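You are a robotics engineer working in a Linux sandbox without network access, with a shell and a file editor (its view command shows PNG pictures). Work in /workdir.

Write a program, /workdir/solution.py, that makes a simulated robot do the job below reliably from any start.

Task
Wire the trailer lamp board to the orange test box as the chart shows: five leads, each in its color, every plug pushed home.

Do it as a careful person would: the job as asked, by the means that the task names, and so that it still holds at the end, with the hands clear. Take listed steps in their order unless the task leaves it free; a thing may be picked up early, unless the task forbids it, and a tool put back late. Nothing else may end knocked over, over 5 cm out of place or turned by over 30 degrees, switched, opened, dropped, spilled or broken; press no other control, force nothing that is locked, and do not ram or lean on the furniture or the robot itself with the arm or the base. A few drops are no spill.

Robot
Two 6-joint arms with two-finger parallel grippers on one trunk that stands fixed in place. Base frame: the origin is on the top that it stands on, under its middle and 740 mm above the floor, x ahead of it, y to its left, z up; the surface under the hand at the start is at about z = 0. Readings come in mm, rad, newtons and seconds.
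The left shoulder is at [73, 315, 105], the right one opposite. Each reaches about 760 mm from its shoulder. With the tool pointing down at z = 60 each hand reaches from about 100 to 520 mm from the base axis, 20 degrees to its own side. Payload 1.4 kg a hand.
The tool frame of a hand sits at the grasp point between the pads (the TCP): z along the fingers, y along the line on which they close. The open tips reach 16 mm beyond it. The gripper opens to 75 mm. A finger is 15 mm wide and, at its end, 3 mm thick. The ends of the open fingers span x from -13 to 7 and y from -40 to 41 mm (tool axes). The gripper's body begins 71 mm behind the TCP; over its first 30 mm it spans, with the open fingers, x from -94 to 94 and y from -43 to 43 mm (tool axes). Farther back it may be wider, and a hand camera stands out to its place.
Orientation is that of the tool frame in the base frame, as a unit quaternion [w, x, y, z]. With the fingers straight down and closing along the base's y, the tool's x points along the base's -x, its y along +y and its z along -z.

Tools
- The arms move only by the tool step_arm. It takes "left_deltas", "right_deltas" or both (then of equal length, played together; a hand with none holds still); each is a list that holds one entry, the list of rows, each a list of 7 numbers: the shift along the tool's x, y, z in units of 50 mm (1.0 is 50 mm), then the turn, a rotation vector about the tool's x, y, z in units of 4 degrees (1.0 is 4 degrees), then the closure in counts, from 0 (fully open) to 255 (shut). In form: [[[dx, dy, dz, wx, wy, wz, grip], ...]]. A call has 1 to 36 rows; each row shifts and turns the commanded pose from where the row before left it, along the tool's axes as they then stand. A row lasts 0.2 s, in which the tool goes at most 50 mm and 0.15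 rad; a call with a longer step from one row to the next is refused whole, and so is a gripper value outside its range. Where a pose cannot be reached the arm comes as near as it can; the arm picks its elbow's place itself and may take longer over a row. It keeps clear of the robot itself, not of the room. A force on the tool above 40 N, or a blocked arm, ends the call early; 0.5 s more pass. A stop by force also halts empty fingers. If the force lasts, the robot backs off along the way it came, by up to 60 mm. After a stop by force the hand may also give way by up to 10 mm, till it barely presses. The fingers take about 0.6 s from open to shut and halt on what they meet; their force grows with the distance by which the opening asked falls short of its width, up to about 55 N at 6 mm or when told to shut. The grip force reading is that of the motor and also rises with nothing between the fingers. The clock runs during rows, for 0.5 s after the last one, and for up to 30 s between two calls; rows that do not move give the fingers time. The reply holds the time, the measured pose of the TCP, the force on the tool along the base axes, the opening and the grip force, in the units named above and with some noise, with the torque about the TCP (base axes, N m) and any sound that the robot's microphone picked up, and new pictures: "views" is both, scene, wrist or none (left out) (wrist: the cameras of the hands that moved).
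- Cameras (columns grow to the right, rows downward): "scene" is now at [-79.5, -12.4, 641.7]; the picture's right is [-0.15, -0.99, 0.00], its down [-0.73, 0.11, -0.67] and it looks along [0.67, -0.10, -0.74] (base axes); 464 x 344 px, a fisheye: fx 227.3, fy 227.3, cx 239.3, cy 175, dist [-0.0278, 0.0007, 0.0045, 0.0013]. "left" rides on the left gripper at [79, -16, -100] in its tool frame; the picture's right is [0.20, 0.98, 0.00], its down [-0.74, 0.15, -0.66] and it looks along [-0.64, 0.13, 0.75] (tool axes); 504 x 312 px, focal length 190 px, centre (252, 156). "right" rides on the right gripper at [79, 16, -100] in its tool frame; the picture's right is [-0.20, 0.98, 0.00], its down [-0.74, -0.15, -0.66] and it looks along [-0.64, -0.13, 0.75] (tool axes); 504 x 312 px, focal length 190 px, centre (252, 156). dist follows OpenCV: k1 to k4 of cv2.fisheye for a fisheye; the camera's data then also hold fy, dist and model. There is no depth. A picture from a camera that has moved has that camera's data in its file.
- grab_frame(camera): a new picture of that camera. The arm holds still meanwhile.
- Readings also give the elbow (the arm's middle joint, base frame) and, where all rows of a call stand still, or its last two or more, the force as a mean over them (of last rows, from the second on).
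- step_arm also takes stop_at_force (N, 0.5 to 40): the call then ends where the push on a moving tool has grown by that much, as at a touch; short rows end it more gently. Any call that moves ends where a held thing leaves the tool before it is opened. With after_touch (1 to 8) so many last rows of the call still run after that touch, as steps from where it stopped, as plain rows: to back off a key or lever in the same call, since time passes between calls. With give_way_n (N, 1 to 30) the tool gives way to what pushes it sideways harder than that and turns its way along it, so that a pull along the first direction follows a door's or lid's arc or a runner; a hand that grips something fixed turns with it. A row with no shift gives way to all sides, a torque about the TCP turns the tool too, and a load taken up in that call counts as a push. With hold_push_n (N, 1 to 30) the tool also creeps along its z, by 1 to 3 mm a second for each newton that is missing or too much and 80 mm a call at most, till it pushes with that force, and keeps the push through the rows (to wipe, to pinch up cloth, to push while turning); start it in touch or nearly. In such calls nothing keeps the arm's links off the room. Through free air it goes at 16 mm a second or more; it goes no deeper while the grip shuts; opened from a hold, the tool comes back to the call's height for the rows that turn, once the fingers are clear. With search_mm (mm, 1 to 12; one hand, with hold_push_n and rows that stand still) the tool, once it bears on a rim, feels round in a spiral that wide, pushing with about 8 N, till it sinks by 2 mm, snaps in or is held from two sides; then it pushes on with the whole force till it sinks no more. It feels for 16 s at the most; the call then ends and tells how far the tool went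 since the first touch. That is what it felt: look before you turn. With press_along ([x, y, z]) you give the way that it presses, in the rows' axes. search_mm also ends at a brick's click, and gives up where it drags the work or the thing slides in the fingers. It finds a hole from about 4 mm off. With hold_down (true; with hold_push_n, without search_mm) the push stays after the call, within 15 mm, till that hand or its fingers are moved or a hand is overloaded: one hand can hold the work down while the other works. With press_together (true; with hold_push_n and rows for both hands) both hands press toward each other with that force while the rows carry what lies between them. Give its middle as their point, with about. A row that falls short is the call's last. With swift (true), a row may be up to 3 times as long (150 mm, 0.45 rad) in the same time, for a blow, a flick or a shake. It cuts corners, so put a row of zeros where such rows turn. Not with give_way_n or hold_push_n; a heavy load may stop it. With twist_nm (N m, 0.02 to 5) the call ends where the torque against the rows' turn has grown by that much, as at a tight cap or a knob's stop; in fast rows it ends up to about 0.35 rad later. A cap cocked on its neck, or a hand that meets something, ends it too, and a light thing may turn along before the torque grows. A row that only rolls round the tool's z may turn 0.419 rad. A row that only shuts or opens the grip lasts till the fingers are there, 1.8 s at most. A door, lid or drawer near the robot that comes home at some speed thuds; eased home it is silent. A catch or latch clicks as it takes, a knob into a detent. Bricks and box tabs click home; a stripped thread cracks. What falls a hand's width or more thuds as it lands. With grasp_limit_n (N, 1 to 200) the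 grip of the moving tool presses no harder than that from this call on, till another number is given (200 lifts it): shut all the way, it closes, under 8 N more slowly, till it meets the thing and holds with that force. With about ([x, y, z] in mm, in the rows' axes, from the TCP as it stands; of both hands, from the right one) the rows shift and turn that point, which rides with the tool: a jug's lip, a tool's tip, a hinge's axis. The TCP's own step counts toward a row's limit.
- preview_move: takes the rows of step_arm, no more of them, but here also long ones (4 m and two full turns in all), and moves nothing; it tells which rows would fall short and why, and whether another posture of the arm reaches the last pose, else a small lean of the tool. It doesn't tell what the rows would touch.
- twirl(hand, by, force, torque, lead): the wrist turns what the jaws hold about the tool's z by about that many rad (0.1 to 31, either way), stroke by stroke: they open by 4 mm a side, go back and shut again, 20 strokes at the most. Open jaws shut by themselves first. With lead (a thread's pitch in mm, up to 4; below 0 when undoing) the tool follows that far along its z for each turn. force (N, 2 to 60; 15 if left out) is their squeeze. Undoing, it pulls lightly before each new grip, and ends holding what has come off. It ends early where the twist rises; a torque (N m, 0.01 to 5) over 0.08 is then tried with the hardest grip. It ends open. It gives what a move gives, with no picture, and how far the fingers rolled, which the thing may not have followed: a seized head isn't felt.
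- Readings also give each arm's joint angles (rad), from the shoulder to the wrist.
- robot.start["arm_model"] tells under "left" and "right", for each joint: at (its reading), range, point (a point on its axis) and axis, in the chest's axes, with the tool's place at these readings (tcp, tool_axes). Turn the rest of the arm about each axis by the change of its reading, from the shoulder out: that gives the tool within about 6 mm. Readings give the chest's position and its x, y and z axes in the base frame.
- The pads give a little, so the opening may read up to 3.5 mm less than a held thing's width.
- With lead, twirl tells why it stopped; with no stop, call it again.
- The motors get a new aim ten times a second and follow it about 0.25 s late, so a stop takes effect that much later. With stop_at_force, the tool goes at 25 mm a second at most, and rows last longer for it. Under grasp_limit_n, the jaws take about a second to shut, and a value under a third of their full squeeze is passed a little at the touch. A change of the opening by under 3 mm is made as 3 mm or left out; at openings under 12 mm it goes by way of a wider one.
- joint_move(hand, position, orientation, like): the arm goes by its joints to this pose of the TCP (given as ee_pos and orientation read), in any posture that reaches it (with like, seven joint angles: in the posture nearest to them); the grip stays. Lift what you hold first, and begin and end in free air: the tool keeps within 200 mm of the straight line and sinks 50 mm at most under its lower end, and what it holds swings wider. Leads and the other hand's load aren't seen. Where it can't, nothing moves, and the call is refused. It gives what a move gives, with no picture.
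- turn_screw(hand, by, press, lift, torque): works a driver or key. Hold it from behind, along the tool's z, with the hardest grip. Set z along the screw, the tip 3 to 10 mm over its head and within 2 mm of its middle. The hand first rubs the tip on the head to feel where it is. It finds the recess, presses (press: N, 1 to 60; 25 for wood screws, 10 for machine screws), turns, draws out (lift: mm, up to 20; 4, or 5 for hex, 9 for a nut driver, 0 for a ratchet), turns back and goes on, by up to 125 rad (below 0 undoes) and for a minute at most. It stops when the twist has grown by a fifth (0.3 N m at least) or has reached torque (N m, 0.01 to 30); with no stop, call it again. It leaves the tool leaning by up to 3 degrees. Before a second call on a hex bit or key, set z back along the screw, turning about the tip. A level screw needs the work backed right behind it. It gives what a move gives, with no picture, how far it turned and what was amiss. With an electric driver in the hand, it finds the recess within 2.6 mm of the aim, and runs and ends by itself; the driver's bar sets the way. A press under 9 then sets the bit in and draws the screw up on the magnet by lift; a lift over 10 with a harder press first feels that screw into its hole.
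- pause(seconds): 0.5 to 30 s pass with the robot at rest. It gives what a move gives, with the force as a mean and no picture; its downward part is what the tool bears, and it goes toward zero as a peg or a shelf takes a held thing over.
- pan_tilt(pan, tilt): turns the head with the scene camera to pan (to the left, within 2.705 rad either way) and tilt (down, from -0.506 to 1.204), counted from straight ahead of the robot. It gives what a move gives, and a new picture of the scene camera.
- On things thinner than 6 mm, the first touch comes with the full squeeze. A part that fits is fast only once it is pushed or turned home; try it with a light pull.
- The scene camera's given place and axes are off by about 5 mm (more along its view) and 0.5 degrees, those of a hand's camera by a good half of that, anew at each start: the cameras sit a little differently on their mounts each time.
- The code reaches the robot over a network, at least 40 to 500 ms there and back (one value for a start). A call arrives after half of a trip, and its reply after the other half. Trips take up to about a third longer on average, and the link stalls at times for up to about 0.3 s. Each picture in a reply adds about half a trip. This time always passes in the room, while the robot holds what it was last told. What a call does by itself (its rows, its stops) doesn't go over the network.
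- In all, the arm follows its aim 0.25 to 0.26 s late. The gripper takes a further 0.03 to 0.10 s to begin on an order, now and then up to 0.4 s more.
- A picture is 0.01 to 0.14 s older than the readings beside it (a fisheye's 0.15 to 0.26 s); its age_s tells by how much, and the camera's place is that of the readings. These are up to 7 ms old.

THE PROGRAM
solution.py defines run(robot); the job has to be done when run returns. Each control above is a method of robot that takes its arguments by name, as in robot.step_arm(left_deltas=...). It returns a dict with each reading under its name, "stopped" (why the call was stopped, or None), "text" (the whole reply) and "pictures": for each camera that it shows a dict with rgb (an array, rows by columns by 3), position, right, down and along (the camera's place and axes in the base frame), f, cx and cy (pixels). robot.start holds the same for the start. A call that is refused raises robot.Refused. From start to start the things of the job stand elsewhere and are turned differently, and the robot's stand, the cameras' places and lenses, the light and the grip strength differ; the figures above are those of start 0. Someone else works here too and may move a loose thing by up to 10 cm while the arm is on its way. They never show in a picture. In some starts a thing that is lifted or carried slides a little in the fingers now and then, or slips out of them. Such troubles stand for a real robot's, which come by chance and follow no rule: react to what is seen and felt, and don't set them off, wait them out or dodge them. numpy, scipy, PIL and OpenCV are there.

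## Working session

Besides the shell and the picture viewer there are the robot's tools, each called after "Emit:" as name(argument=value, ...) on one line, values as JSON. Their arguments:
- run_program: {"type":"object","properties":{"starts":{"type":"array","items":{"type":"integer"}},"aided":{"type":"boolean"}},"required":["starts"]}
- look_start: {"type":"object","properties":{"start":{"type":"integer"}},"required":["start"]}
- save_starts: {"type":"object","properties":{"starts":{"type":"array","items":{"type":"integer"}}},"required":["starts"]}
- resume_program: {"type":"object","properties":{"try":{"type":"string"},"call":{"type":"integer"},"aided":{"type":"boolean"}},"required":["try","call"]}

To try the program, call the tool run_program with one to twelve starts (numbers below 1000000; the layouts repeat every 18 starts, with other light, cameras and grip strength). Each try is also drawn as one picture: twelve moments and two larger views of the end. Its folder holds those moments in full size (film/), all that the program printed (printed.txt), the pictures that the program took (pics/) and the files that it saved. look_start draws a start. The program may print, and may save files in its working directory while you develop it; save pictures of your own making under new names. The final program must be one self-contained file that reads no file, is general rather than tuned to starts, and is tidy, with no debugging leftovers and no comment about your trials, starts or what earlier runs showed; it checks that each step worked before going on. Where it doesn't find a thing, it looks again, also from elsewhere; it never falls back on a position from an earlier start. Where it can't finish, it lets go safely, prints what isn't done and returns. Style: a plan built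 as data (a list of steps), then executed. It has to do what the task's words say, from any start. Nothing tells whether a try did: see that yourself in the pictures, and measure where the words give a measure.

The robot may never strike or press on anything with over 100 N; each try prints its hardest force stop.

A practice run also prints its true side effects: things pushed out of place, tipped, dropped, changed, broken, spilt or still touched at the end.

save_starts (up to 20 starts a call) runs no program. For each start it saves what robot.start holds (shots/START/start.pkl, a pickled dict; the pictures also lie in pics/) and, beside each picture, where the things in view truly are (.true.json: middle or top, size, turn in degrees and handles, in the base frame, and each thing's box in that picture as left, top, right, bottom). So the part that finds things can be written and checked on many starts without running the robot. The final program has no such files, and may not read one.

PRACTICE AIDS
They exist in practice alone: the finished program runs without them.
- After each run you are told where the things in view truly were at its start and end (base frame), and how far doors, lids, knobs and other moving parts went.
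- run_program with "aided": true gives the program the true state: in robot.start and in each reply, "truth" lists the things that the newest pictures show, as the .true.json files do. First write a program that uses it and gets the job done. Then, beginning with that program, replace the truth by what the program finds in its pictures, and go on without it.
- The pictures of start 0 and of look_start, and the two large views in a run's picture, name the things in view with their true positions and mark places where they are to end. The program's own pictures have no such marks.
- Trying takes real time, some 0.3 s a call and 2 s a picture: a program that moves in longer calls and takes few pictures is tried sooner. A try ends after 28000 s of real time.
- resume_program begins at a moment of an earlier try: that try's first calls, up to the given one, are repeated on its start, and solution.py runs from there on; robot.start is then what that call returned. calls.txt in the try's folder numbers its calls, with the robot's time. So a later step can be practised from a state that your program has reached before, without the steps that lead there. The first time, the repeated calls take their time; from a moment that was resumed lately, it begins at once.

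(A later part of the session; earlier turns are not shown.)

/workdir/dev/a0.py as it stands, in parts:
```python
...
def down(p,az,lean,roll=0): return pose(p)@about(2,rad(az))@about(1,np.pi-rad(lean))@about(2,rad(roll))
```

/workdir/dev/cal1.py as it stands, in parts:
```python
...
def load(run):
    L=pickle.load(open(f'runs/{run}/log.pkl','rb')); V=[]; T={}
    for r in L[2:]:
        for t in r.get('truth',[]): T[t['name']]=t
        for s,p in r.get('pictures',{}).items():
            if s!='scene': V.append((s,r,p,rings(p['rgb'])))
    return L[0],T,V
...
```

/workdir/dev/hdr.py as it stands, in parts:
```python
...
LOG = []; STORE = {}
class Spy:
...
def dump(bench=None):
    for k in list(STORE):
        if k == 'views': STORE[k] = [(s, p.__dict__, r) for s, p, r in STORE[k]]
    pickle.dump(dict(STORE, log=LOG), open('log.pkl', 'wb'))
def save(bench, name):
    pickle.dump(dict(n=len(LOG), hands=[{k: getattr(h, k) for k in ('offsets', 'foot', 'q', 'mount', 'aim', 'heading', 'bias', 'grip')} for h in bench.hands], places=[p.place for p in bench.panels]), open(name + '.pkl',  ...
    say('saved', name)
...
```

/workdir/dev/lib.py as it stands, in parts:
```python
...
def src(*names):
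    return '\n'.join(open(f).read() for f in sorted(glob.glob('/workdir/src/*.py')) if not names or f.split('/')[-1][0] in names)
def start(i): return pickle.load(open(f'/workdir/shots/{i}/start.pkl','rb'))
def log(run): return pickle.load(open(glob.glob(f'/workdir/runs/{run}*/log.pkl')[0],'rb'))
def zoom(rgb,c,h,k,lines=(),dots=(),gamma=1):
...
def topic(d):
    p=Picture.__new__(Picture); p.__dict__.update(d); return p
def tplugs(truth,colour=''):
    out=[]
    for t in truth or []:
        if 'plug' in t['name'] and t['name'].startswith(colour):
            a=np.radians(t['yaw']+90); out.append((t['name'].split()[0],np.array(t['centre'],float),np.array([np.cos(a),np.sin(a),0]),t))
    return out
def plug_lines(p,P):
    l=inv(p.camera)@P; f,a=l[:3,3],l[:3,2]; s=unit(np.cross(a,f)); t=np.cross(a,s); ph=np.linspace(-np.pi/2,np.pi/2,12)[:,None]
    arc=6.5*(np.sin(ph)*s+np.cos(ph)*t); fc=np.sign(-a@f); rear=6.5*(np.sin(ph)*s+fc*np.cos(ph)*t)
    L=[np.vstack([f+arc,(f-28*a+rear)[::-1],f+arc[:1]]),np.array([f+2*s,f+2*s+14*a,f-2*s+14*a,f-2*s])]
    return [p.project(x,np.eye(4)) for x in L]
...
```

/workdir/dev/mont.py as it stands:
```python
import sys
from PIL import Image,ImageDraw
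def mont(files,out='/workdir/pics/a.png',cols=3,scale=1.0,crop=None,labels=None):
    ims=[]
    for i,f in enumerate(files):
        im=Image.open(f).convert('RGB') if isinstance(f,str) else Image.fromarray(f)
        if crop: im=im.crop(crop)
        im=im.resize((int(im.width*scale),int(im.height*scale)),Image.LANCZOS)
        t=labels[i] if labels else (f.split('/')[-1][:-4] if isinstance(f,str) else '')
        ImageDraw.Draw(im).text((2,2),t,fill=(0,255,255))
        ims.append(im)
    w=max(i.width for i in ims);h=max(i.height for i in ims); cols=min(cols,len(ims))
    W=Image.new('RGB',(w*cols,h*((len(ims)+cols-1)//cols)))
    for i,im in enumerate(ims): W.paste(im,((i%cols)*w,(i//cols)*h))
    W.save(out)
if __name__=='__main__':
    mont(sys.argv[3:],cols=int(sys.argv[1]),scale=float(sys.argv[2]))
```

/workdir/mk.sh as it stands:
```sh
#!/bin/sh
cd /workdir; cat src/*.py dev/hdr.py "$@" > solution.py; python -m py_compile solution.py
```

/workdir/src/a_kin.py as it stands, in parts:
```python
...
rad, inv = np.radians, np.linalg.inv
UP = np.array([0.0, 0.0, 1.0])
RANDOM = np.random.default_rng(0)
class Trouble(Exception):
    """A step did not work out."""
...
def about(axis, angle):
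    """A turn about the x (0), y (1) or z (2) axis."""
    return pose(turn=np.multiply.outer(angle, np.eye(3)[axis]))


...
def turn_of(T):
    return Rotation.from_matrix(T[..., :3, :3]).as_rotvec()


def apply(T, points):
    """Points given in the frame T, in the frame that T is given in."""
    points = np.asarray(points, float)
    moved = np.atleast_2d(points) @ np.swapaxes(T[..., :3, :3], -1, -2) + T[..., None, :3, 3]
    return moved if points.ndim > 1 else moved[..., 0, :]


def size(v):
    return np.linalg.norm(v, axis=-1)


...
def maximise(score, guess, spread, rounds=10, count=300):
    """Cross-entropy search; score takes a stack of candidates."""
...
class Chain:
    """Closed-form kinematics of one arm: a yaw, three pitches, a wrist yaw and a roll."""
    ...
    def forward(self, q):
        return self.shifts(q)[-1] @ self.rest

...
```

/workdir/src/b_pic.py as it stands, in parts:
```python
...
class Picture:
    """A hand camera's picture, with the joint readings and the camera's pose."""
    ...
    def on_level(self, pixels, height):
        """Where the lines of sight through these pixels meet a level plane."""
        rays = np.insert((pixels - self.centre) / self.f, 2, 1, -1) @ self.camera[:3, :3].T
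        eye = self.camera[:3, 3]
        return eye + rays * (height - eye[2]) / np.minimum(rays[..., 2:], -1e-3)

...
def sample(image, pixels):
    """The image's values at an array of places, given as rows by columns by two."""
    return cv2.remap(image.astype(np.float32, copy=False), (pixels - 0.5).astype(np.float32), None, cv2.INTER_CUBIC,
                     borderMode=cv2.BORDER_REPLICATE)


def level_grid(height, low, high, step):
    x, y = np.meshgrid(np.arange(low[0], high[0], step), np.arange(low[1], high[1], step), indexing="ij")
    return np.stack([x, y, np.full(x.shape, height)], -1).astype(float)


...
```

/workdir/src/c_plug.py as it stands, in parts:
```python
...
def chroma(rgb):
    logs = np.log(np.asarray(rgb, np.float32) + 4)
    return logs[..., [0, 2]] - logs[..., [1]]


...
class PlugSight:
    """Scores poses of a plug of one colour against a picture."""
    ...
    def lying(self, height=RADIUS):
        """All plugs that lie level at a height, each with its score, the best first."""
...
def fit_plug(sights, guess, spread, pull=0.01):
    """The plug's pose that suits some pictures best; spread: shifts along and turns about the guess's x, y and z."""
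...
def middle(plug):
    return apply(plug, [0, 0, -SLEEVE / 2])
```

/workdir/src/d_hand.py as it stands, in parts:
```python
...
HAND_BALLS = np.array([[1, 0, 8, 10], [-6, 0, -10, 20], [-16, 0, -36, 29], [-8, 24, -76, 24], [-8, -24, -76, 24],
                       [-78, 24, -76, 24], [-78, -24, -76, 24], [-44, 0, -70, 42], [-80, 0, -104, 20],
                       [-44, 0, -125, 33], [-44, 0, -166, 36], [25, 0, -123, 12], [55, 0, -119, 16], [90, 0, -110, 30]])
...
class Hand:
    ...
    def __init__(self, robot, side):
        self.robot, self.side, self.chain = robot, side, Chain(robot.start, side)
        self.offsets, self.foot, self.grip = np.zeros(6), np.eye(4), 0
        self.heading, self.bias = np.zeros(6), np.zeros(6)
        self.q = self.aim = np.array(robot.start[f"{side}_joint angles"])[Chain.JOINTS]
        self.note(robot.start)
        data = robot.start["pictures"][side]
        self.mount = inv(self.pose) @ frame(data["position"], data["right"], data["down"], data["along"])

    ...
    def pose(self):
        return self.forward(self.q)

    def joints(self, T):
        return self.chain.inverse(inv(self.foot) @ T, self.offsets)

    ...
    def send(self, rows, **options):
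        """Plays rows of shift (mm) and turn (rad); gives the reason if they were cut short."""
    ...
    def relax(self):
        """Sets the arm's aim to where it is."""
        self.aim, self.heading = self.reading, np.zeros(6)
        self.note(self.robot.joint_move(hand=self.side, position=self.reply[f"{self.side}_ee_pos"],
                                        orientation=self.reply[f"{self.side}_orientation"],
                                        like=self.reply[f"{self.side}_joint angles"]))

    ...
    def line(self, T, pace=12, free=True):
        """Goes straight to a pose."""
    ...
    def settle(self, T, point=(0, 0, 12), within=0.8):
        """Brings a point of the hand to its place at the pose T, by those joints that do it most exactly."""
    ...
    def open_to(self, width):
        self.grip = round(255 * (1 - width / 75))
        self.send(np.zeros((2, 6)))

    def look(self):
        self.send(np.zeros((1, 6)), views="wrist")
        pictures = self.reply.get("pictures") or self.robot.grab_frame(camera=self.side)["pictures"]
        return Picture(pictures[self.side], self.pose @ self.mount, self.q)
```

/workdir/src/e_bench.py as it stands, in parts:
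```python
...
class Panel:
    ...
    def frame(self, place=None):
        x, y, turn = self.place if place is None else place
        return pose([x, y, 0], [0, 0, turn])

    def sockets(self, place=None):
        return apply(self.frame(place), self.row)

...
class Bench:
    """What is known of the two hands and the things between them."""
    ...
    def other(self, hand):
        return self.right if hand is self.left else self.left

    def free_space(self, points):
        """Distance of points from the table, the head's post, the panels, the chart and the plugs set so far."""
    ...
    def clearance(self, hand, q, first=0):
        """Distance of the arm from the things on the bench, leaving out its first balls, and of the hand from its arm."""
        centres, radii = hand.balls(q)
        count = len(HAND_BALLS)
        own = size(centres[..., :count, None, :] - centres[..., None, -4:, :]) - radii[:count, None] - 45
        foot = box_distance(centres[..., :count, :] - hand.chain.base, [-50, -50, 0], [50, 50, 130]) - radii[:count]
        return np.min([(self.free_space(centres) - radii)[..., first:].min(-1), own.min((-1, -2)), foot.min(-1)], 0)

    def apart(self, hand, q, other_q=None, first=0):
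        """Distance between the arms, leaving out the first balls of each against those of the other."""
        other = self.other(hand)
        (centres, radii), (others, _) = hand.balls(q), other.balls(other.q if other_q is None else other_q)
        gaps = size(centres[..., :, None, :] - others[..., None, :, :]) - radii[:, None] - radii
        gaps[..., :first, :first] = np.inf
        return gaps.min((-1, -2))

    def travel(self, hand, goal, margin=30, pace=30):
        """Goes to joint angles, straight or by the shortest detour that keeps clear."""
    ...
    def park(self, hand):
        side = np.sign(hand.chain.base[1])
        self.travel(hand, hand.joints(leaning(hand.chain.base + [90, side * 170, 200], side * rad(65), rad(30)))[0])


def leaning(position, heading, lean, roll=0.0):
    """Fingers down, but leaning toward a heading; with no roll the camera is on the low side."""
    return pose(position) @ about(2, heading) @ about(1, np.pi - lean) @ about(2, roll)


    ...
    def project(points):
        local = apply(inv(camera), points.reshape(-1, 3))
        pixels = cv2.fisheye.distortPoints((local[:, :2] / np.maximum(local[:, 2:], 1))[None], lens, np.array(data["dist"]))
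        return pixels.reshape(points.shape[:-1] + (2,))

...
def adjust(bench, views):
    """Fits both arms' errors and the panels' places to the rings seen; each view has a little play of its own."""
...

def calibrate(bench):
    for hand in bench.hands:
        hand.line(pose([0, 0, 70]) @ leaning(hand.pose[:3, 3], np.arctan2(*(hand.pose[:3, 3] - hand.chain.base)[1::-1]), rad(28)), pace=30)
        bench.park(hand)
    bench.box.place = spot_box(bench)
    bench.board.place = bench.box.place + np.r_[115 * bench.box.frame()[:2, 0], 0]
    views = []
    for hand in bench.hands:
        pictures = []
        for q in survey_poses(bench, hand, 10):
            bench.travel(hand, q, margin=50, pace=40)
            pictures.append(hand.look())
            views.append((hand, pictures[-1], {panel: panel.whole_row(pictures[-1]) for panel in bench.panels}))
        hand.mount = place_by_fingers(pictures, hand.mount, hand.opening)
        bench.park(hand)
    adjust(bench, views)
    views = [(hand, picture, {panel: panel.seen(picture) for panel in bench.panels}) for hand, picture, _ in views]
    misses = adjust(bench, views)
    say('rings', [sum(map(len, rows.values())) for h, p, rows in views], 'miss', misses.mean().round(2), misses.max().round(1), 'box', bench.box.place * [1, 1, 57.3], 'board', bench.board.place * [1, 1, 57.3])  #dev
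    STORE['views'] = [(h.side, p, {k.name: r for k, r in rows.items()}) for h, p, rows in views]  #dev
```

View /workdir/pics/a.png

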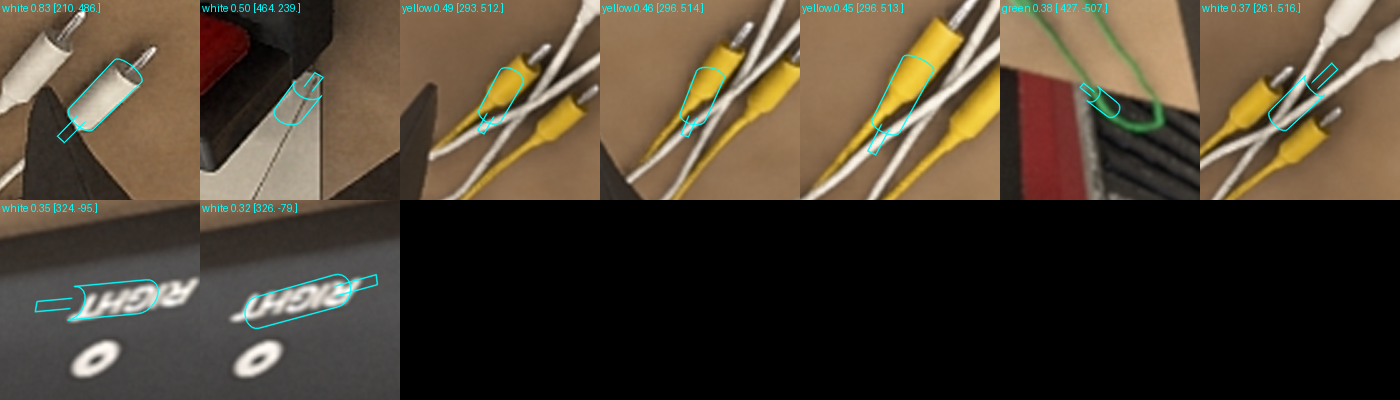

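```bash
cd /workdir && python - <<'E'
s=open('src/d_hand.py').read()
s=s.replace("""        self.heading, self.bias = np.zeros(6), np.zeros(6)
""","""        self.heading, self.bias = np.zeros(6), np.zeros(6)
        self.hold = self.table = None
""")
s=s.replace('''        return Picture(pictures[self.side], self.pose @ self.mount, self.q)
''','''        return Picture(pictures[self.side], self.pose @ self.mount, self.q)

    def sight(self, colour):
        return PlugSight(self.look(), colour, self.table)
''')
open('src/d_hand.py','w').write(s)
s=open('src/e_bench.py').read()
s=s.replace('''    misses = adjust(bench, views)
''','''    misses = adjust(bench, views)
    for hand in bench.hands:
        hand.table = table_colour(bench, [picture for owner, picture, _ in views if owner is hand])
''')
s=s.replace('''def calibrate(bench):''','''def table_colour(bench, pictures):
    """The chroma of the bare table round the box."""
    points = apply(bench.box.frame(), level_grid(0, (-200, -400), (100, 400), 10).reshape(-1, 3))
    points = points[(points[:, 0] < bench.box.place[0] - 80) | (np.abs(points[:, 1] - bench.box.place[1]) > 250)]
    colours = np.vstack([sample(p.rgb, p.project(points)[None])[0, p.holds(p.project(points))] for p in pictures])
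    return np.median(chroma(colours[colours.max(1) > 90]), 0)


def calibrate(bench):''')
s=s.replace("'board', bench.board.place * [1, 1, 57.3])","'board', bench.board.place * [1, 1, 57.3], 'table', [(h.table * 100).round() for h in bench.hands])")
open('src/e_bench.py','w').write(s)
s=open('dev/hdr.py').read()
s=s.replace("'bias', 'grip')}","'bias', 'grip', 'hold', 'table')}")
open('dev/hdr.py','w').write(s)
E
cat > src/f_grasp.py <<'E'


# ---------------------------------------------------------------- ways to hold a plug
# A hold is the plug's pose in the tool frame; its angle is that of the pin, from the fingers' way toward the camera.

def finger_span(z):
    """Where a finger begins and ends along the tool's x."""
    return np.interp(z, [-38, 15.3], [-50, -5.7]), np.interp(z, [-68, -5.7, 15.3], [12, 7.3, 6.1])


def finger_rim():
    z = np.linspace(-30, 15.3, 90)
    back, front = finger_span(z)
    x = np.r_[back, np.linspace(back[-1], front[-1], 24), front]
    return np.c_[x, 0 * x, np.r_[z, [15.3] * 24, z]]


def hand_shape(opening):
    """Centres and radii of balls that follow the fingers closely, and then the rest of the hand."""
    z = 14.5 - np.cumsum([0, 3, 3.5, 4, 4.5, 5, 6, 7, 8, 9, 10, 11])
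    radius = np.interp(z, [-68, -40, -20, 0, 16], [9, 7.5, 4.5, 2.5, 1.5])
    back, front = finger_span(z)
    balls = [np.c_[x, side * (opening / 2 + radius), z, radius]
             for side in (1, -1) for x in np.linspace(back + radius, front - radius, 5)]
    balls = np.vstack(balls + [HAND_BALLS[3:]])
    return balls[:, :3], balls[:, 3]


def hold_across(angle, by_pin, depth=6.0):
    """A hold across the pin or the sleeve, the fingertips reaching so deep past the axis, and the length that is held."""
    turn, way = about(1, angle), -np.sign(np.sin(angle))
    across, _, along = apply(inv(turn), finger_rim()).T
    axis = (way * across).max() - depth
    crossing = along[np.abs(way * across - axis) < 0.6]
    if by_pin:
        front = along[np.abs(way * across - axis) < RADIUS].min() - 2.5
        return turn @ pose([way * axis, 0, front]), front + PIN - crossing.min()
    return turn @ pose([way * axis, 0, crossing.max() + 11]), min(np.ptp(crossing), SLEEVE - 11)


def hold_behind(angle):
    return pose([-1, 0, 8]) @ about(1, angle) @ pose([0, 0, 15])


def angle_of(hold):
    return np.arctan2(hold[0, 2], hold[2, 2])


def short(value, need):
    return np.maximum(need - value, 0)


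def raised(T, height):
    return pose([0, 0, height]) @ T


def backed(T, distance):
    return T @ pose([0, 0, -distance])


def plan_pick(bench, hand, plug, by_pin):
    """The cost, hand pose and hold of the best way to take a lying plug."""
    level = pose(plug[:3, 3]) @ about(2, np.arctan2(plug[1, 2], plug[0, 2])) @ about(1, np.pi / 2)
    ways = []
    for angle in rad(np.r_[55:130:5, -55:-130:-5]):
        hold, length = hold_across(angle, by_pin)
        tilt = rad(np.arange(-16, 17, 4))
        T = level @ about(2, tilt + np.pi * (angle > 0)) @ inv(hold)
        (q, room), (_, room_above) = hand.joints(T), hand.joints(raised(T, 45))
        cost = (100 * short(np.minimum(room, room_above), 0.12) + short(bench.clearance(hand, q, 3), 12) + 2 * short(length, 10)
                + (tilt / rad(8)) ** 2 + (np.cos(angle) / 0.5) ** 2)
        ways.append((cost.min(), T[cost.argmin()], hold))
    return min(ways, key=lambda way: way[0])


def plan_meeting(bench, giver, holds, place, openings):
    """The giver's pose and the taker's hold and roll round the plug, for passing it on near a place."""
    taker = bench.other(giver)
    rolls = rad(np.arange(0, 361, 10))
    (own, own_radii), (other, other_radii) = hand_shape(openings[0]), hand_shape(openings[1])
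    slack = np.where(own_radii > 10, 8, 0)[:, None] + np.where(other_radii > 10, 8, 0)

    def poses(x):
        return leaning(x[:, :3], *x[:, 3:6].T)

    def worth(x, hold, gaps):
        given = poses(x)
        plug = given @ giver.hold
        taken = plug @ about(2, x[:, 6]) @ inv(hold)
        (q, room), (taker_q, taker_room) = giver.joints(given), taker.joints(taken)
        room = np.min([room, taker_room, giver.joints(backed(given, 45))[1], taker.joints(backed(taken, 55))[1]], 0)
        cost = (100 * short(room, 0.25) + 2 * short(np.interp(x[:, 6] % (2 * np.pi), rolls, gaps), 7)
                + (size((plug[:, :3, 3] - place) / [70, 70, 40])) ** 2 + 4 * taken[:, 2, 1] ** 2
                + 4 * short(-taken[:, 2, 2], 0.4) + 0.5 * size((q - giver.q)[:, 3:]) ** 2)
        best = np.argsort(cost)[:400]
        q, taker_q, total = q[best], taker_q[best], np.full(len(x), 1e4)
        total[best] = (cost[best] + 0.3 * short(bench.clearance(giver, q), 50) + 0.3 * short(bench.clearance(taker, taker_q), 50)
                       + short(bench.apart(taker, taker_q, q, first=len(HAND_BALLS)), 40))
        return -total

    ways = []
    outward = np.arctan2(*(place - giver.chain.base)[1::-1])
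    for hold in holds:
        links = giver.hold @ about(2, rolls) @ inv(hold)
        gaps = np.min([(size(own[:, None] - apply(backed(links, distance), other)[:, None]) - own_radii[:, None] - other_radii - slack).min((1, 2))
                       for distance in (0, 15, 40)], 0)
        x = np.r_[place, outward, 0, 0, 0] + RANDOM.uniform([-60, -60, -30, -1.6, 0, -3.2, 0], [60, 60, 30, 1.6, 1.7, 3.2, 6.3], (15000, 7))
        x, score = maximise(lambda x: worth(x, hold, gaps), x[worth(x, hold, gaps).argmax()], [25, 25, 15, 0.15, 0.15, 0.15, 0.15], rounds=6)
        ways.append((-score, poses(x[None])[0], hold, x[6]))
        say('   meet', round(np.degrees(angle_of(hold))), 'cost', round(-score, 1), x[:3], np.degrees(x[3:]), 'gap', np.interp(x[6] % (2 * np.pi), rolls, gaps).round(1))  #dev
    return min(ways, key=lambda way: way[0])[1:]


def upright(position, turn=0.0):
    """A plug with its pin down."""
    return pose(position) @ about(2, turn) @ about(1, np.pi)


def plan_insertion(bench, hand, hold, socket):
    """The turn about the vertical with which a held plug is best set in a socket."""
    turns = rad(np.arange(-180, 180, 5))
    T = upright(socket, turns) @ inv(hold)
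    (q, room), (_, room_above) = hand.joints(T), hand.joints(raised(T, 60))
    outward = np.arctan2(*(socket - hand.chain.base)[1::-1])
    cost = 100 * short(np.minimum(room, room_above), 0.2) + 0.5 * short(bench.clearance(hand, q, 2), 25) - 2 * np.cos(turns - outward)
    say('   insertion cost', cost.min().round(1), 'turn', np.degrees(turns[cost.argmin()]).round(), 'outward', np.degrees(outward).round())  #dev
    return turns[cost.argmin()]
E
cat > src/g_work.py <<'E'


# ---------------------------------------------------------------- handling plugs

def reach_toward(bench, hand, position, least=0):
    """Joint angles with the hand at a position, leaning outward no more than it has to."""
    outward = np.arctan2(*(position - hand.chain.base)[1::-1])
    q, room = hand.joints(leaning(position, outward, rad(np.arange(least, 70, 5))))
    return q[np.argmax(room > 0.15)]


def plugs_in_view(bench, hand, colour):
    sight = hand.sight(colour)
    found = [(score, plug) for score, plug in sight.lying() if bench.free_space(middle(plug) + 30 * UP) > 20]
    note('look', hand, sight, *[plug for _, plug in found])  #dev
    return found


def find_plug(bench, hand, colour):
    """Looks over a hand's side of the table till it sees a plug of a colour."""
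    side = np.sign(hand.chain.base[1])
    for x, y in ((230, 420), (360, 400), (300, 300), (300, 520)):
        bench.travel(hand, reach_toward(bench, hand, np.array([x, bench.box.place[1] + side * y, 105]), 10))
        found = plugs_in_view(bench, hand, colour)
        if found:
            return found[0][1]
    raise Trouble(f"no free {colour} plug is in sight")


def measure_hold(hand, colour, guess):
    """How the plug sits between the pads."""
    sight = hand.sight(colour)
    plug, score = fit_plug([sight], hand.pose @ guess, (3, 0.4, 3, 0.01, 0.1, 0))
    hand.hold = inv(hand.pose) @ plug
    note('hold', hand, sight, plug)  #dev
    say('   hold', hand.side, 'score', round(score, 2), 'off', (inv(guess) @ hand.hold)[:3, 3], 'angle', np.degrees([angle_of(guess), angle_of(hand.hold)]), 'opening', hand.opening)  #dev


def close_on(hand, by_pin):
    hand.open_to(0)
    say('   closed', hand.side, hand.opening)  #dev
    if not ((0.8 < hand.opening < 5.5) if by_pin else (9.5 < hand.opening < 14.5)):
        raise Trouble(f"the {hand.side} hand missed the plug")


def pick(bench, hand, colour, plug):
    """Takes a plug off the table: the right hand by the pin, the left by the sleeve."""
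    by_pin = hand is bench.right
    cost, T, hold = plan_pick(bench, hand, plug, by_pin)
    say('pick', colour, plug[:3, 3], 'cost', round(cost, 1), 'angle', np.degrees(angle_of(hold)).round())  #dev
    hand.open_to(30)
    bench.travel(hand, hand.joints(raised(T, 45))[0])
    for height in (18, 0):
        sight = hand.sight(colour)
        seen, score = fit_plug([sight], plug, (0, 4, 4, 0.1, 0, 0), pull=0.002)
        note('pick', hand, sight, seen)  #dev
        say('   seen', round(score, 2), (inv(plug) @ seen)[:3, 3])  #dev
        T, plug = seen @ inv(plug) @ T, seen
        hand.line(raised(T, max(height, 5)))
    miss = hand.settle(raised(T, 5))
    hand.line(raised(T, -1.5), free=False)
    say('   settled', round(miss, 1), 'down', (inv(T) @ hand.pose)[:3, 3])  #dev
    close_on(hand, by_pin)
    hand.line(raised(T, 45))
    measure_hold(hand, colour, hold)


def hand_over(bench, giver, colour, place):
    """Passes a plug to the other hand: the right takes it by the pin, the left by the sleeve from behind."""
    taker, by_pin = bench.other(giver), giver is bench.left
    holds = [hold_across(rad(angle), True, 9)[0] for angle in (-110, -90, 110)] if by_pin else [hold_behind(rad(25))]
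    openings = (24, 26) if by_pin else (14, 34)
    given, hold, roll = plan_meeting(bench, giver, holds, place, openings)
    bench.travel(giver, giver.joints(given)[0], pace=20)
    plug = giver.pose @ giver.hold
    link = about(2, roll) @ inv(hold)
    taker.open_to(openings[1])
    bench.travel(taker, taker.joints(backed(plug @ link, 55))[0])
    sights, expected = [], plug
    for distance in (14, 0):
        sights.append(taker.sight(colour))
        plug, score = fit_plug(sights, expected, (4, 4, 4, 0.05, 0.05, 0))
        note('take', taker, sights[-1], plug)  #dev
        say('   seen', round(score, 2), (inv(expected) @ plug)[:3, 3], np.degrees(turn_of(inv(expected) @ plug)))  #dev
        taker.line(backed(plug @ link, distance))
    miss = taker.settle(plug @ link)
    say('   settled', round(miss, 1))  #dev
    close_on(taker, by_pin)
    giver.open_to(openings[0])
    giver.hold = None
    giver.line(backed(giver.pose, 45))
    measure_hold(taker, colour, hold)


def insert(bench, colour, panel, index):
    hand = bench.left
    socket = panel.sockets()[index]
    turn = plan_insertion(bench, hand, hand.hold, socket)
    bench.travel(hand, hand.joints(upright(socket + 60 * UP, turn) @ inv(hand.hold))[0], pace=20)
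    for height in (26, 18):
        measure_hold(hand, colour, hand.hold)
        picture = hand.look()
        seen = panel.seen(picture)
        if index in seen:
            say('   socket', picture.on_level(seen[index], panel.height) - socket, list(seen))  #dev
            socket = picture.on_level(seen[index], panel.height)
        T = upright(socket + height * UP, turn) @ inv(hand.hold)
        hand.line(T)
    miss = hand.settle(T, apply(hand.hold, [0, 0, PIN]))
    measure_hold(hand, colour, hand.hold)
    say('   settled', round(miss, 1), 'front', (hand.pose @ hand.hold)[:3, 3] - socket)  #dev
    hand.send(np.zeros((4, 6)), hold_push_n=20, search_mm=6, press_along=hand.hold[:3, 2].tolist())
    say('   pushed', 'front', (hand.pose @ hand.hold)[:3, 3] - socket, hand.reply['left_ft_force'])  #dev
    measure_hold(hand, colour, hand.hold)
    hand.relax()
    hand.open_to(30)
    hand.hold = None
    hand.line(backed(hand.pose, 50))
    note('after', hand, hand.sight(colour), upright(socket))  #dev
    bench.plugged[panel, index] = colour
E
cat >> dev/hdr.py <<'E'
def note(tag, hand, sight, *plugs):
    p = sight.picture
    STORE.setdefault('notes', []).append(dict(n=len(LOG), tag=tag, side=hand.side, pic=p.__dict__, plugs=plugs, pose=hand.pose, truth=hand.reply.get('truth')))
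E
cat > dev/g3.py <<'E'
def run(robot):
    try:
        bench=Bench(Spy(robot))
        calibrate(bench); save(bench,'cal')
        yb=bench.box.place[1]
        plug=find_plug(bench,bench.right,'brown')
        pick(bench,bench.right,'brown',plug); save(bench,'picked')
        hand_over(bench,bench.right,'brown',np.array([250,yb-150,200])); 
        bench.park(bench.right); save(bench,'passed')
        insert(bench,'brown',bench.board,3)
        bench.park(bench.left)
    except Exception: say(traceback.format_exc())
    finally: dump()
E
./mk.sh dev/g3.py && cat > /tmp/t.py <<'E'
exec(open('/workdir/dev/lib.py').read()); exec(src())
import time
say=print
class R: start=start(0)
b=Bench(R); b.box.place=np.array([230,40,0.]); b.board.place=np.array([345,40,0.])
P=pose([205,-322,6.5])@about(2,rad(199))@about(1,np.pi/2)
c,T,h=plan_pick(b,b.right,P,True); print(c,np.degrees(angle_of(h)),h[:3,3],T[:3,3])
for a in (70,90,110,125,-70,-90,-110): print(a,hold_across(rad(a),True)[1].round(1),hold_across(rad(a),False)[0][:3,3])
b.right.hold=h; b.right.q=b.right.joints(T)[0]; t=time.time()
plan_meeting(b,b.right,[hold_behind(rad(25))],np.array([250,-110,200.]),(14,34)); print(time.time()-t)
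P=pose([205,480,6.5])@about(2,rad(199))@about(1,np.pi/2)
c,T,h=plan_pick(b,b.left,P,False); print(c,np.degrees(angle_of(h)),h[:3,3],T[:3,3])
b.left.hold=h; b.left.q=b.left.joints(T)[0]
plan_meeting(b,b.left,[hold_across(rad(a), True, 9)[0] for a in (-110, -90, 110)],np.array([250,170,200.]),(24,26))
for p in b.panels:
    for s in p.sockets(): plan_insertion(b,b.left,hold_behind(rad(25)),s)
E
python /tmp/t.py
```

```text
10.287747973240535 115.0 [-10.07   0.    16.22] [ 190.82 -329.93   16.54]
70 1.2 [16.69  0.   17.07]
90 6.4 [17.45  0.    9.3 ]
110 9.5 [17.03  0.    4.94]
125 10.6 [15.81  0.    1.18]
-70 9.1 [-17.55   0.    17.52]
-90 11.2 [-21.78   0.     9.3 ]
-110 11.1 [-24.19   0.     2.19]
   meet 25 cost 0.3 [ 242.98 -129.84  197.53] [ 67.23  75.66 -13.37 159.87] gap 10.4
0.4111795425415039
1.4997597826618576e-32 89.99999999999999 [17.45  0.    9.3 ] [221.5  485.68  15.8 ]
   meet -110 cost 0.9 [282.22 160.54 206.39] [-63.3   48.65 -35.64 120.65] gap 12.6
   meet -90 cost 1.2 [252.57 143.84 191.19] [ -3.47  66.35 134.18 253.37] gap 8.7
   meet 110 cost 0.9 [245.91 185.36 223.42] [-30.08  74.25 -42.86 276.54] gap 7.1
   insertion cost -1.9 turn -65.0 outward -43.0
   insertion cost -2.0 turn -50.0 outward -51.0
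   insertion cost -2.0 turn -55.0 outward -57.0
   insertion cost -2.0 turn -60.0 outward -61.0
   insertion cost -2.0 turn -65.0 outward -65.0
   insertion cost 4.9 turn -10.0 outward -21.0
   insertion cost 5.1 turn -15.0 outward -34.0
   insertion cost 5.2 turn -20.0 outward -42.0
   insertion cost 5.3 turn -20.0 outward -49.0
   insertion cost 5.4 turn -25.0 outward -55.0
```

Emit:
run_program(starts=[0], aided=true)

```text
start 0: the program ran to its end; ended at 251 s after 114 calls; force stops 0; side effects: none; picture: runs/017_start0/film.png
truly, at the start (base frame, mm): white test lead middle [333.0, 497.0, 2.0]; white bullet plug middle [206.0, 479.0, 7.0], turned 106.0 degrees; white bullet plug middle [215.0, 448.0, 7.0], turned 106.0 degrees; brown test lead middle [335.0, -290.0, 6.0]; brown bullet plug middle [213.0, -320.0, 7.0], turned 109.0 degrees; brown bullet plug middle [223.0, -350.0, 7.0], turned 109.0 degrees; yellow test lead middle [420.0, 562.0, 2.0]; yellow bullet plug middle [293.0, 551.0, 7.0], turned 101.0 degrees; yellow bullet plug middle [299.0, 521.0, 7.0], turned 109.0 degrees; green test lead middle [486.0, -372.0, 2.0]; green bullet plug middle [382.0, -298.0, 7.0], turned 62.0 degrees; green bullet plug middle [367.0, -326.0, 6.0], turned 62.0 degrees; blue test lead middle [537.0, 323.0, 2.0]; trailer lamp board middle [368.0, 38.0, 46.0], turned -89.0 degrees; wiring chart middle [545.0, 32.0, 133.0], turned -90.0 degrees; five way test box middle [220.0, 40.0, 24.0], turned -90.0 degrees
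truly, at the end (base frame, mm): white test lead middle [333.0, 497.0, 2.0]; brown test lead middle [278.0, -44.0, 31.0]; brown bullet plug middle [235.0, -182.0, 7.0], turned -19.0 degrees; brown bullet plug middle [382.0, -61.0, 47.0], turned 144.0 degrees; yellow test lead middle [420.0, 562.0, 2.0]; green test lead middle [486.0, -372.0, 2.0]; green bullet plug middle [382.0, -298.0, 7.0], turned 61.0 degrees; green bullet plug middle [367.0, -326.0, 7.0], turned 62.0 degrees; blue test lead middle [537.0, 323.0, 2.0]
```

```bash
cd /workdir && cat runs/017_start0/out.txt | cut -c1-330
```

```text
[51] [[0.1, 0.5, -0.3, -0.0, 0.1, -4.6, -0.5, 1.8, 4.2, 0.4, 1.0, -0.2, 0.0, 0.1], [0.1, 0.8, 0.8, -1.1, 0.9, 6.9, 0.5, -1.8, 5.8, -0.2, 0.0, 0.2, -0.1, -0.0]] play 0.06
[51] [[0.2, 0.6, -0.1, -0.2, 0.0, -4.6, -0.3, 1.7, 4.5, 0.2, 0.9, -0.0, 0.1, -0.1], [0.1, 0.9, 0.8, -1.0, 0.9, 7.0, 0.3, -1.7, 5.4, -0.1, 0.0, 0.0, 0.0, -0.0]] play 0.06
[51] rings [10, 10, 8, 10, 9, 9, 9, 9, 7, 6, 10, 10, 10, 8, 10, 10, 8, 10, 6, 7] miss 0.32 2.6 box [233.   42.9  -0.1] board [350.1  40.5   1. ] table [array([ 23., -31.], dtype=float32), array([ 22., -30.], dtype=float32)]
[51] saved cal
[53] pick brown [ 212.1 -353.1    6.5] cost 0.7 angle 115.0
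[56]    seen 0.77 [ 0.  -0.2 -0.4]
[58]    seen 0.64 [ 0.  -0.2 -1.2]
[68]    settled 1.1 down [-0.8  0.2 -1.4]
[69]    closed right 2.1
[71]    hold right score 0.12 off [-5.5 -0.1  2.6] angle [115.  113.2] opening 2.1
[71] saved picked
[71]    meet 25 cost 0.3 [ 232.8 -126.7  202.2] [ 61.   74.4 -14.7 160.4] gap 9.4
[75]    seen 0.49 [ 4.6  3.  -4.6] [-1.6 -0.6  0. ]
[77]    seen 0.24 [ 1.3 -5.3 -1.2] [-0.8  2.4  0. ]
[86]    settled 0.9
[87]    closed left 11.8
[90]    hold left score 0.13 off [6.3 0.3 5.6] angle [25.  26.8] opening 11.8
[91] saved passed
[91]    insertion cost 6.5 turn -40.0 outward -49.0
[93]    hold left score 0.0 off [ 0. -0.  0.] angle [26.8 26.8] opening 11.8
[94]    socket [ 1.5 -0.5  0. ] [np.int64(3), np.int64(4)]
[96]    hold left score 0.01 off [0.3 0.  0.4] angle [26.8 27. ] opening 11.8
[97]    socket [-0.7  0.7  0. ] [np.int64(2), np.int64(3), np.int64(4)]
[107]    hold left score 0.14 off [-0.1 -0.2  1. ] angle [27.  28.8] opening 11.8
[107]    settled 1.0 front [ 0.2  0.7 16.5]
[108]    robot: step_arm the left tool went since the first touch: [0.9, -2.8, -2.1]
[108]    pushed front [ 2.3 -6.7  1.1] [0.4, 1.6, 13.1]
[109]    hold left score 0.12 off [-1.3 -0.  -1.9] angle [28.8 29.9] opening 11.8
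```

```bash
cd /workdir && cat > dev/notes.py <<'E'
import sys
exec(open('/workdir/dev/lib.py').read()); exec(src())
# usage: notes.py run first last [tags] [half]
L=log(sys.argv[1]); a,b=int(sys.argv[2]),int(sys.argv[3]); tags=sys.argv[4].split(',') if len(sys.argv)>4 and sys.argv[4]!='all' else None
h=int(sys.argv[5]) if len(sys.argv)>5 else 55
ims=[];lab=[]
for n in L['notes']:
    if a<=n['n']<=b and (not tags or n['tag'] in tags):
        p=topic(n['pic']); lines=[l for P in n['plugs'] for l in plug_lines(p,P)]
        if h==0: im=zoom(p.rgb,[252,252],252,1,lines)[:312]
        else: im=zoom(p.rgb,p.project(apply(n['plugs'][0],[0,0,-8])) if n['plugs'] else [252,156],h,140/h,lines,gamma=0.8)
        ims.append(im); lab.append(f"{n['n']} {n['tag']} {n['side']}")
mont(ims,cols=5 if h else 3,labels=lab)
E
python dev/notes.py 017 50 120
```

```text
(no output)
```

View /workdir/pics/a.png

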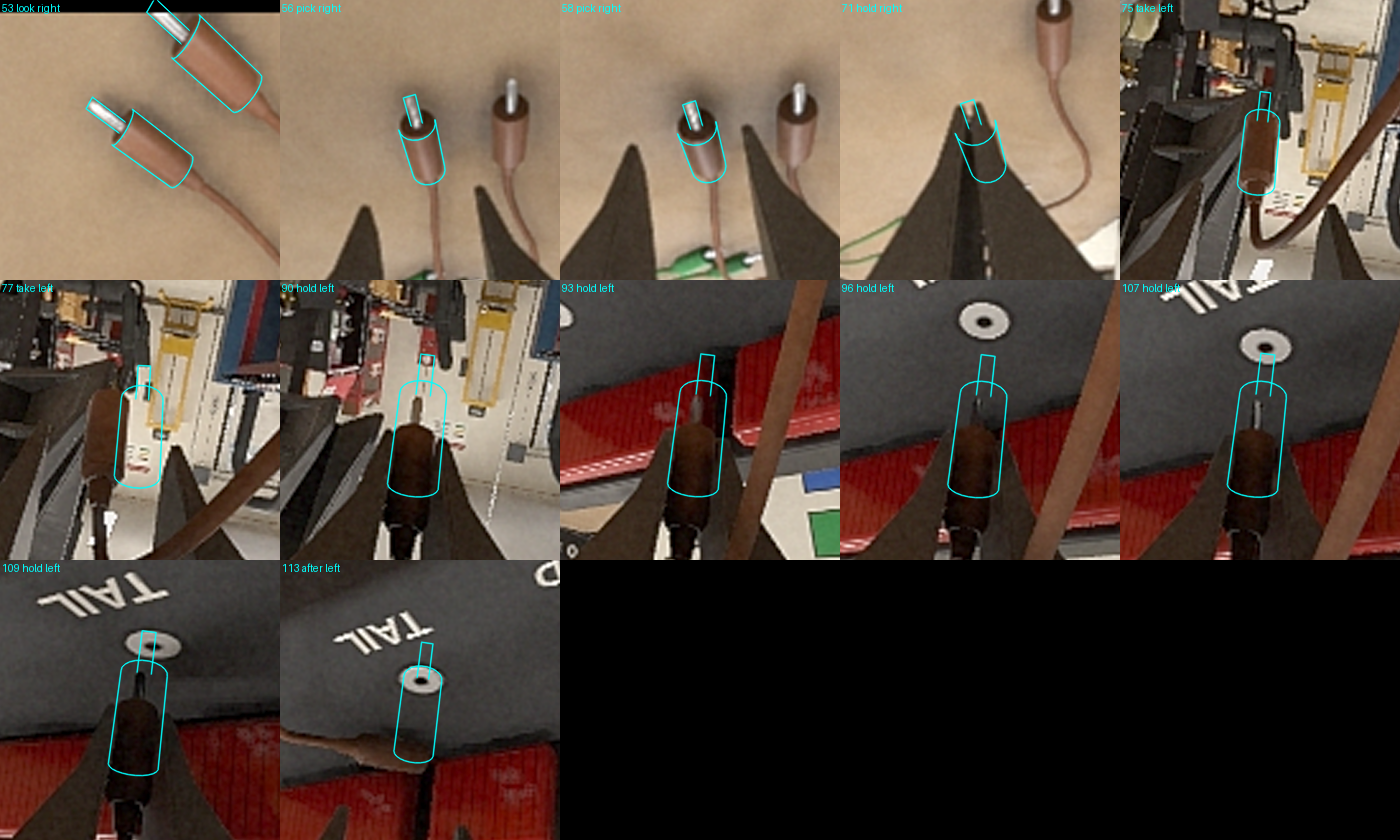

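```bash
cd /workdir && cat > /tmp/v3.py <<'E'
exec(open('/workdir/dev/lib.py').read()); exec(src())
L=log('017'); N={n['n']:n for n in L['notes']}
class R: start=L['start']
b=Bench(R); d=pickle.load(open('/workdir/runs/017_start0/cal.pkl','rb'))
for h,s in zip(b.hands,d['hands']): h.__dict__.update(s)
def hp(h,i): return h.forward(np.array(L['log'][i-1][h.side+'_joint angles'])[Chain.JOINTS])
hold=inv(hp(b.right,69))@N[58]['plugs'][0]; print(hold[:3,3],hold_across(rad(115),True)[0][:3,3])
ims=[]
for k in (75,77):
    p=topic(N[k]['pic']); G=hp(b.right,k); P=G@hold
    lines=plug_lines(p,P)+[p.project(apply(G,finger_rim()[:114]+[0,s,0])) for s in (-2,2)]
    ims.append(zoom(p.rgb,p.project(P[:3,3]),50,5,lines,gamma=.7)); print([ (t[1],t[3]['yaw'],t[3]['tilt']) for t in tplugs(N[k]['truth'],'brown')], apply(P,[0,0,-12]),P[:3,2])
ims.append(topic(N[77]['pic']).rgb)
mont(ims)
for k in (90,96,107,109): print(k,[ (apply(inv(N[k]['pose']),t[1]),t[3]['tilt']) for t in tplugs(N[k]['truth'],'brown')], apply(hold_behind(rad(25)),[0,0,-12]))
E
python /tmp/v3.py
```

```text
[-8.4  -0.5  16.95] [-10.07   0.    16.22]
[(array([ 235., -184.,    9.]), 85.0, 79), (array([ 234., -106.,  212.]), 156.0, 45)] [ 239.88 -101.14  212.06] [-0.12 -0.68 -0.73]
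[(array([ 235., -184.,    9.]), 86.0, 79), (array([ 233., -106.,  212.]), 156.0, 45)] [ 239.83 -101.17  211.13] [-0.12 -0.68 -0.73]
90 [(array([160.18,   4.96, 157.66]), 79), (array([-4.72, -5.17, 14.93]), 45)] [ 0.27  0.   10.72]
96 [(array([  30.23, -193.88,   76.37]), 90), (array([-5.84, -3.5 ,  7.54]), 5)] [ 0.27  0.   10.72]
107 [(array([  26.41, -193.01,   69.56]), 90), (array([-5.83, -3.48,  8.66]), 5)] [ 0.27  0.   10.72]
109 [(array([  29.34, -189.18,   48.66]), 90), (array([-8.89, -0.52,  7.41]), 14)] [ 0.27  0.   10.72]
```

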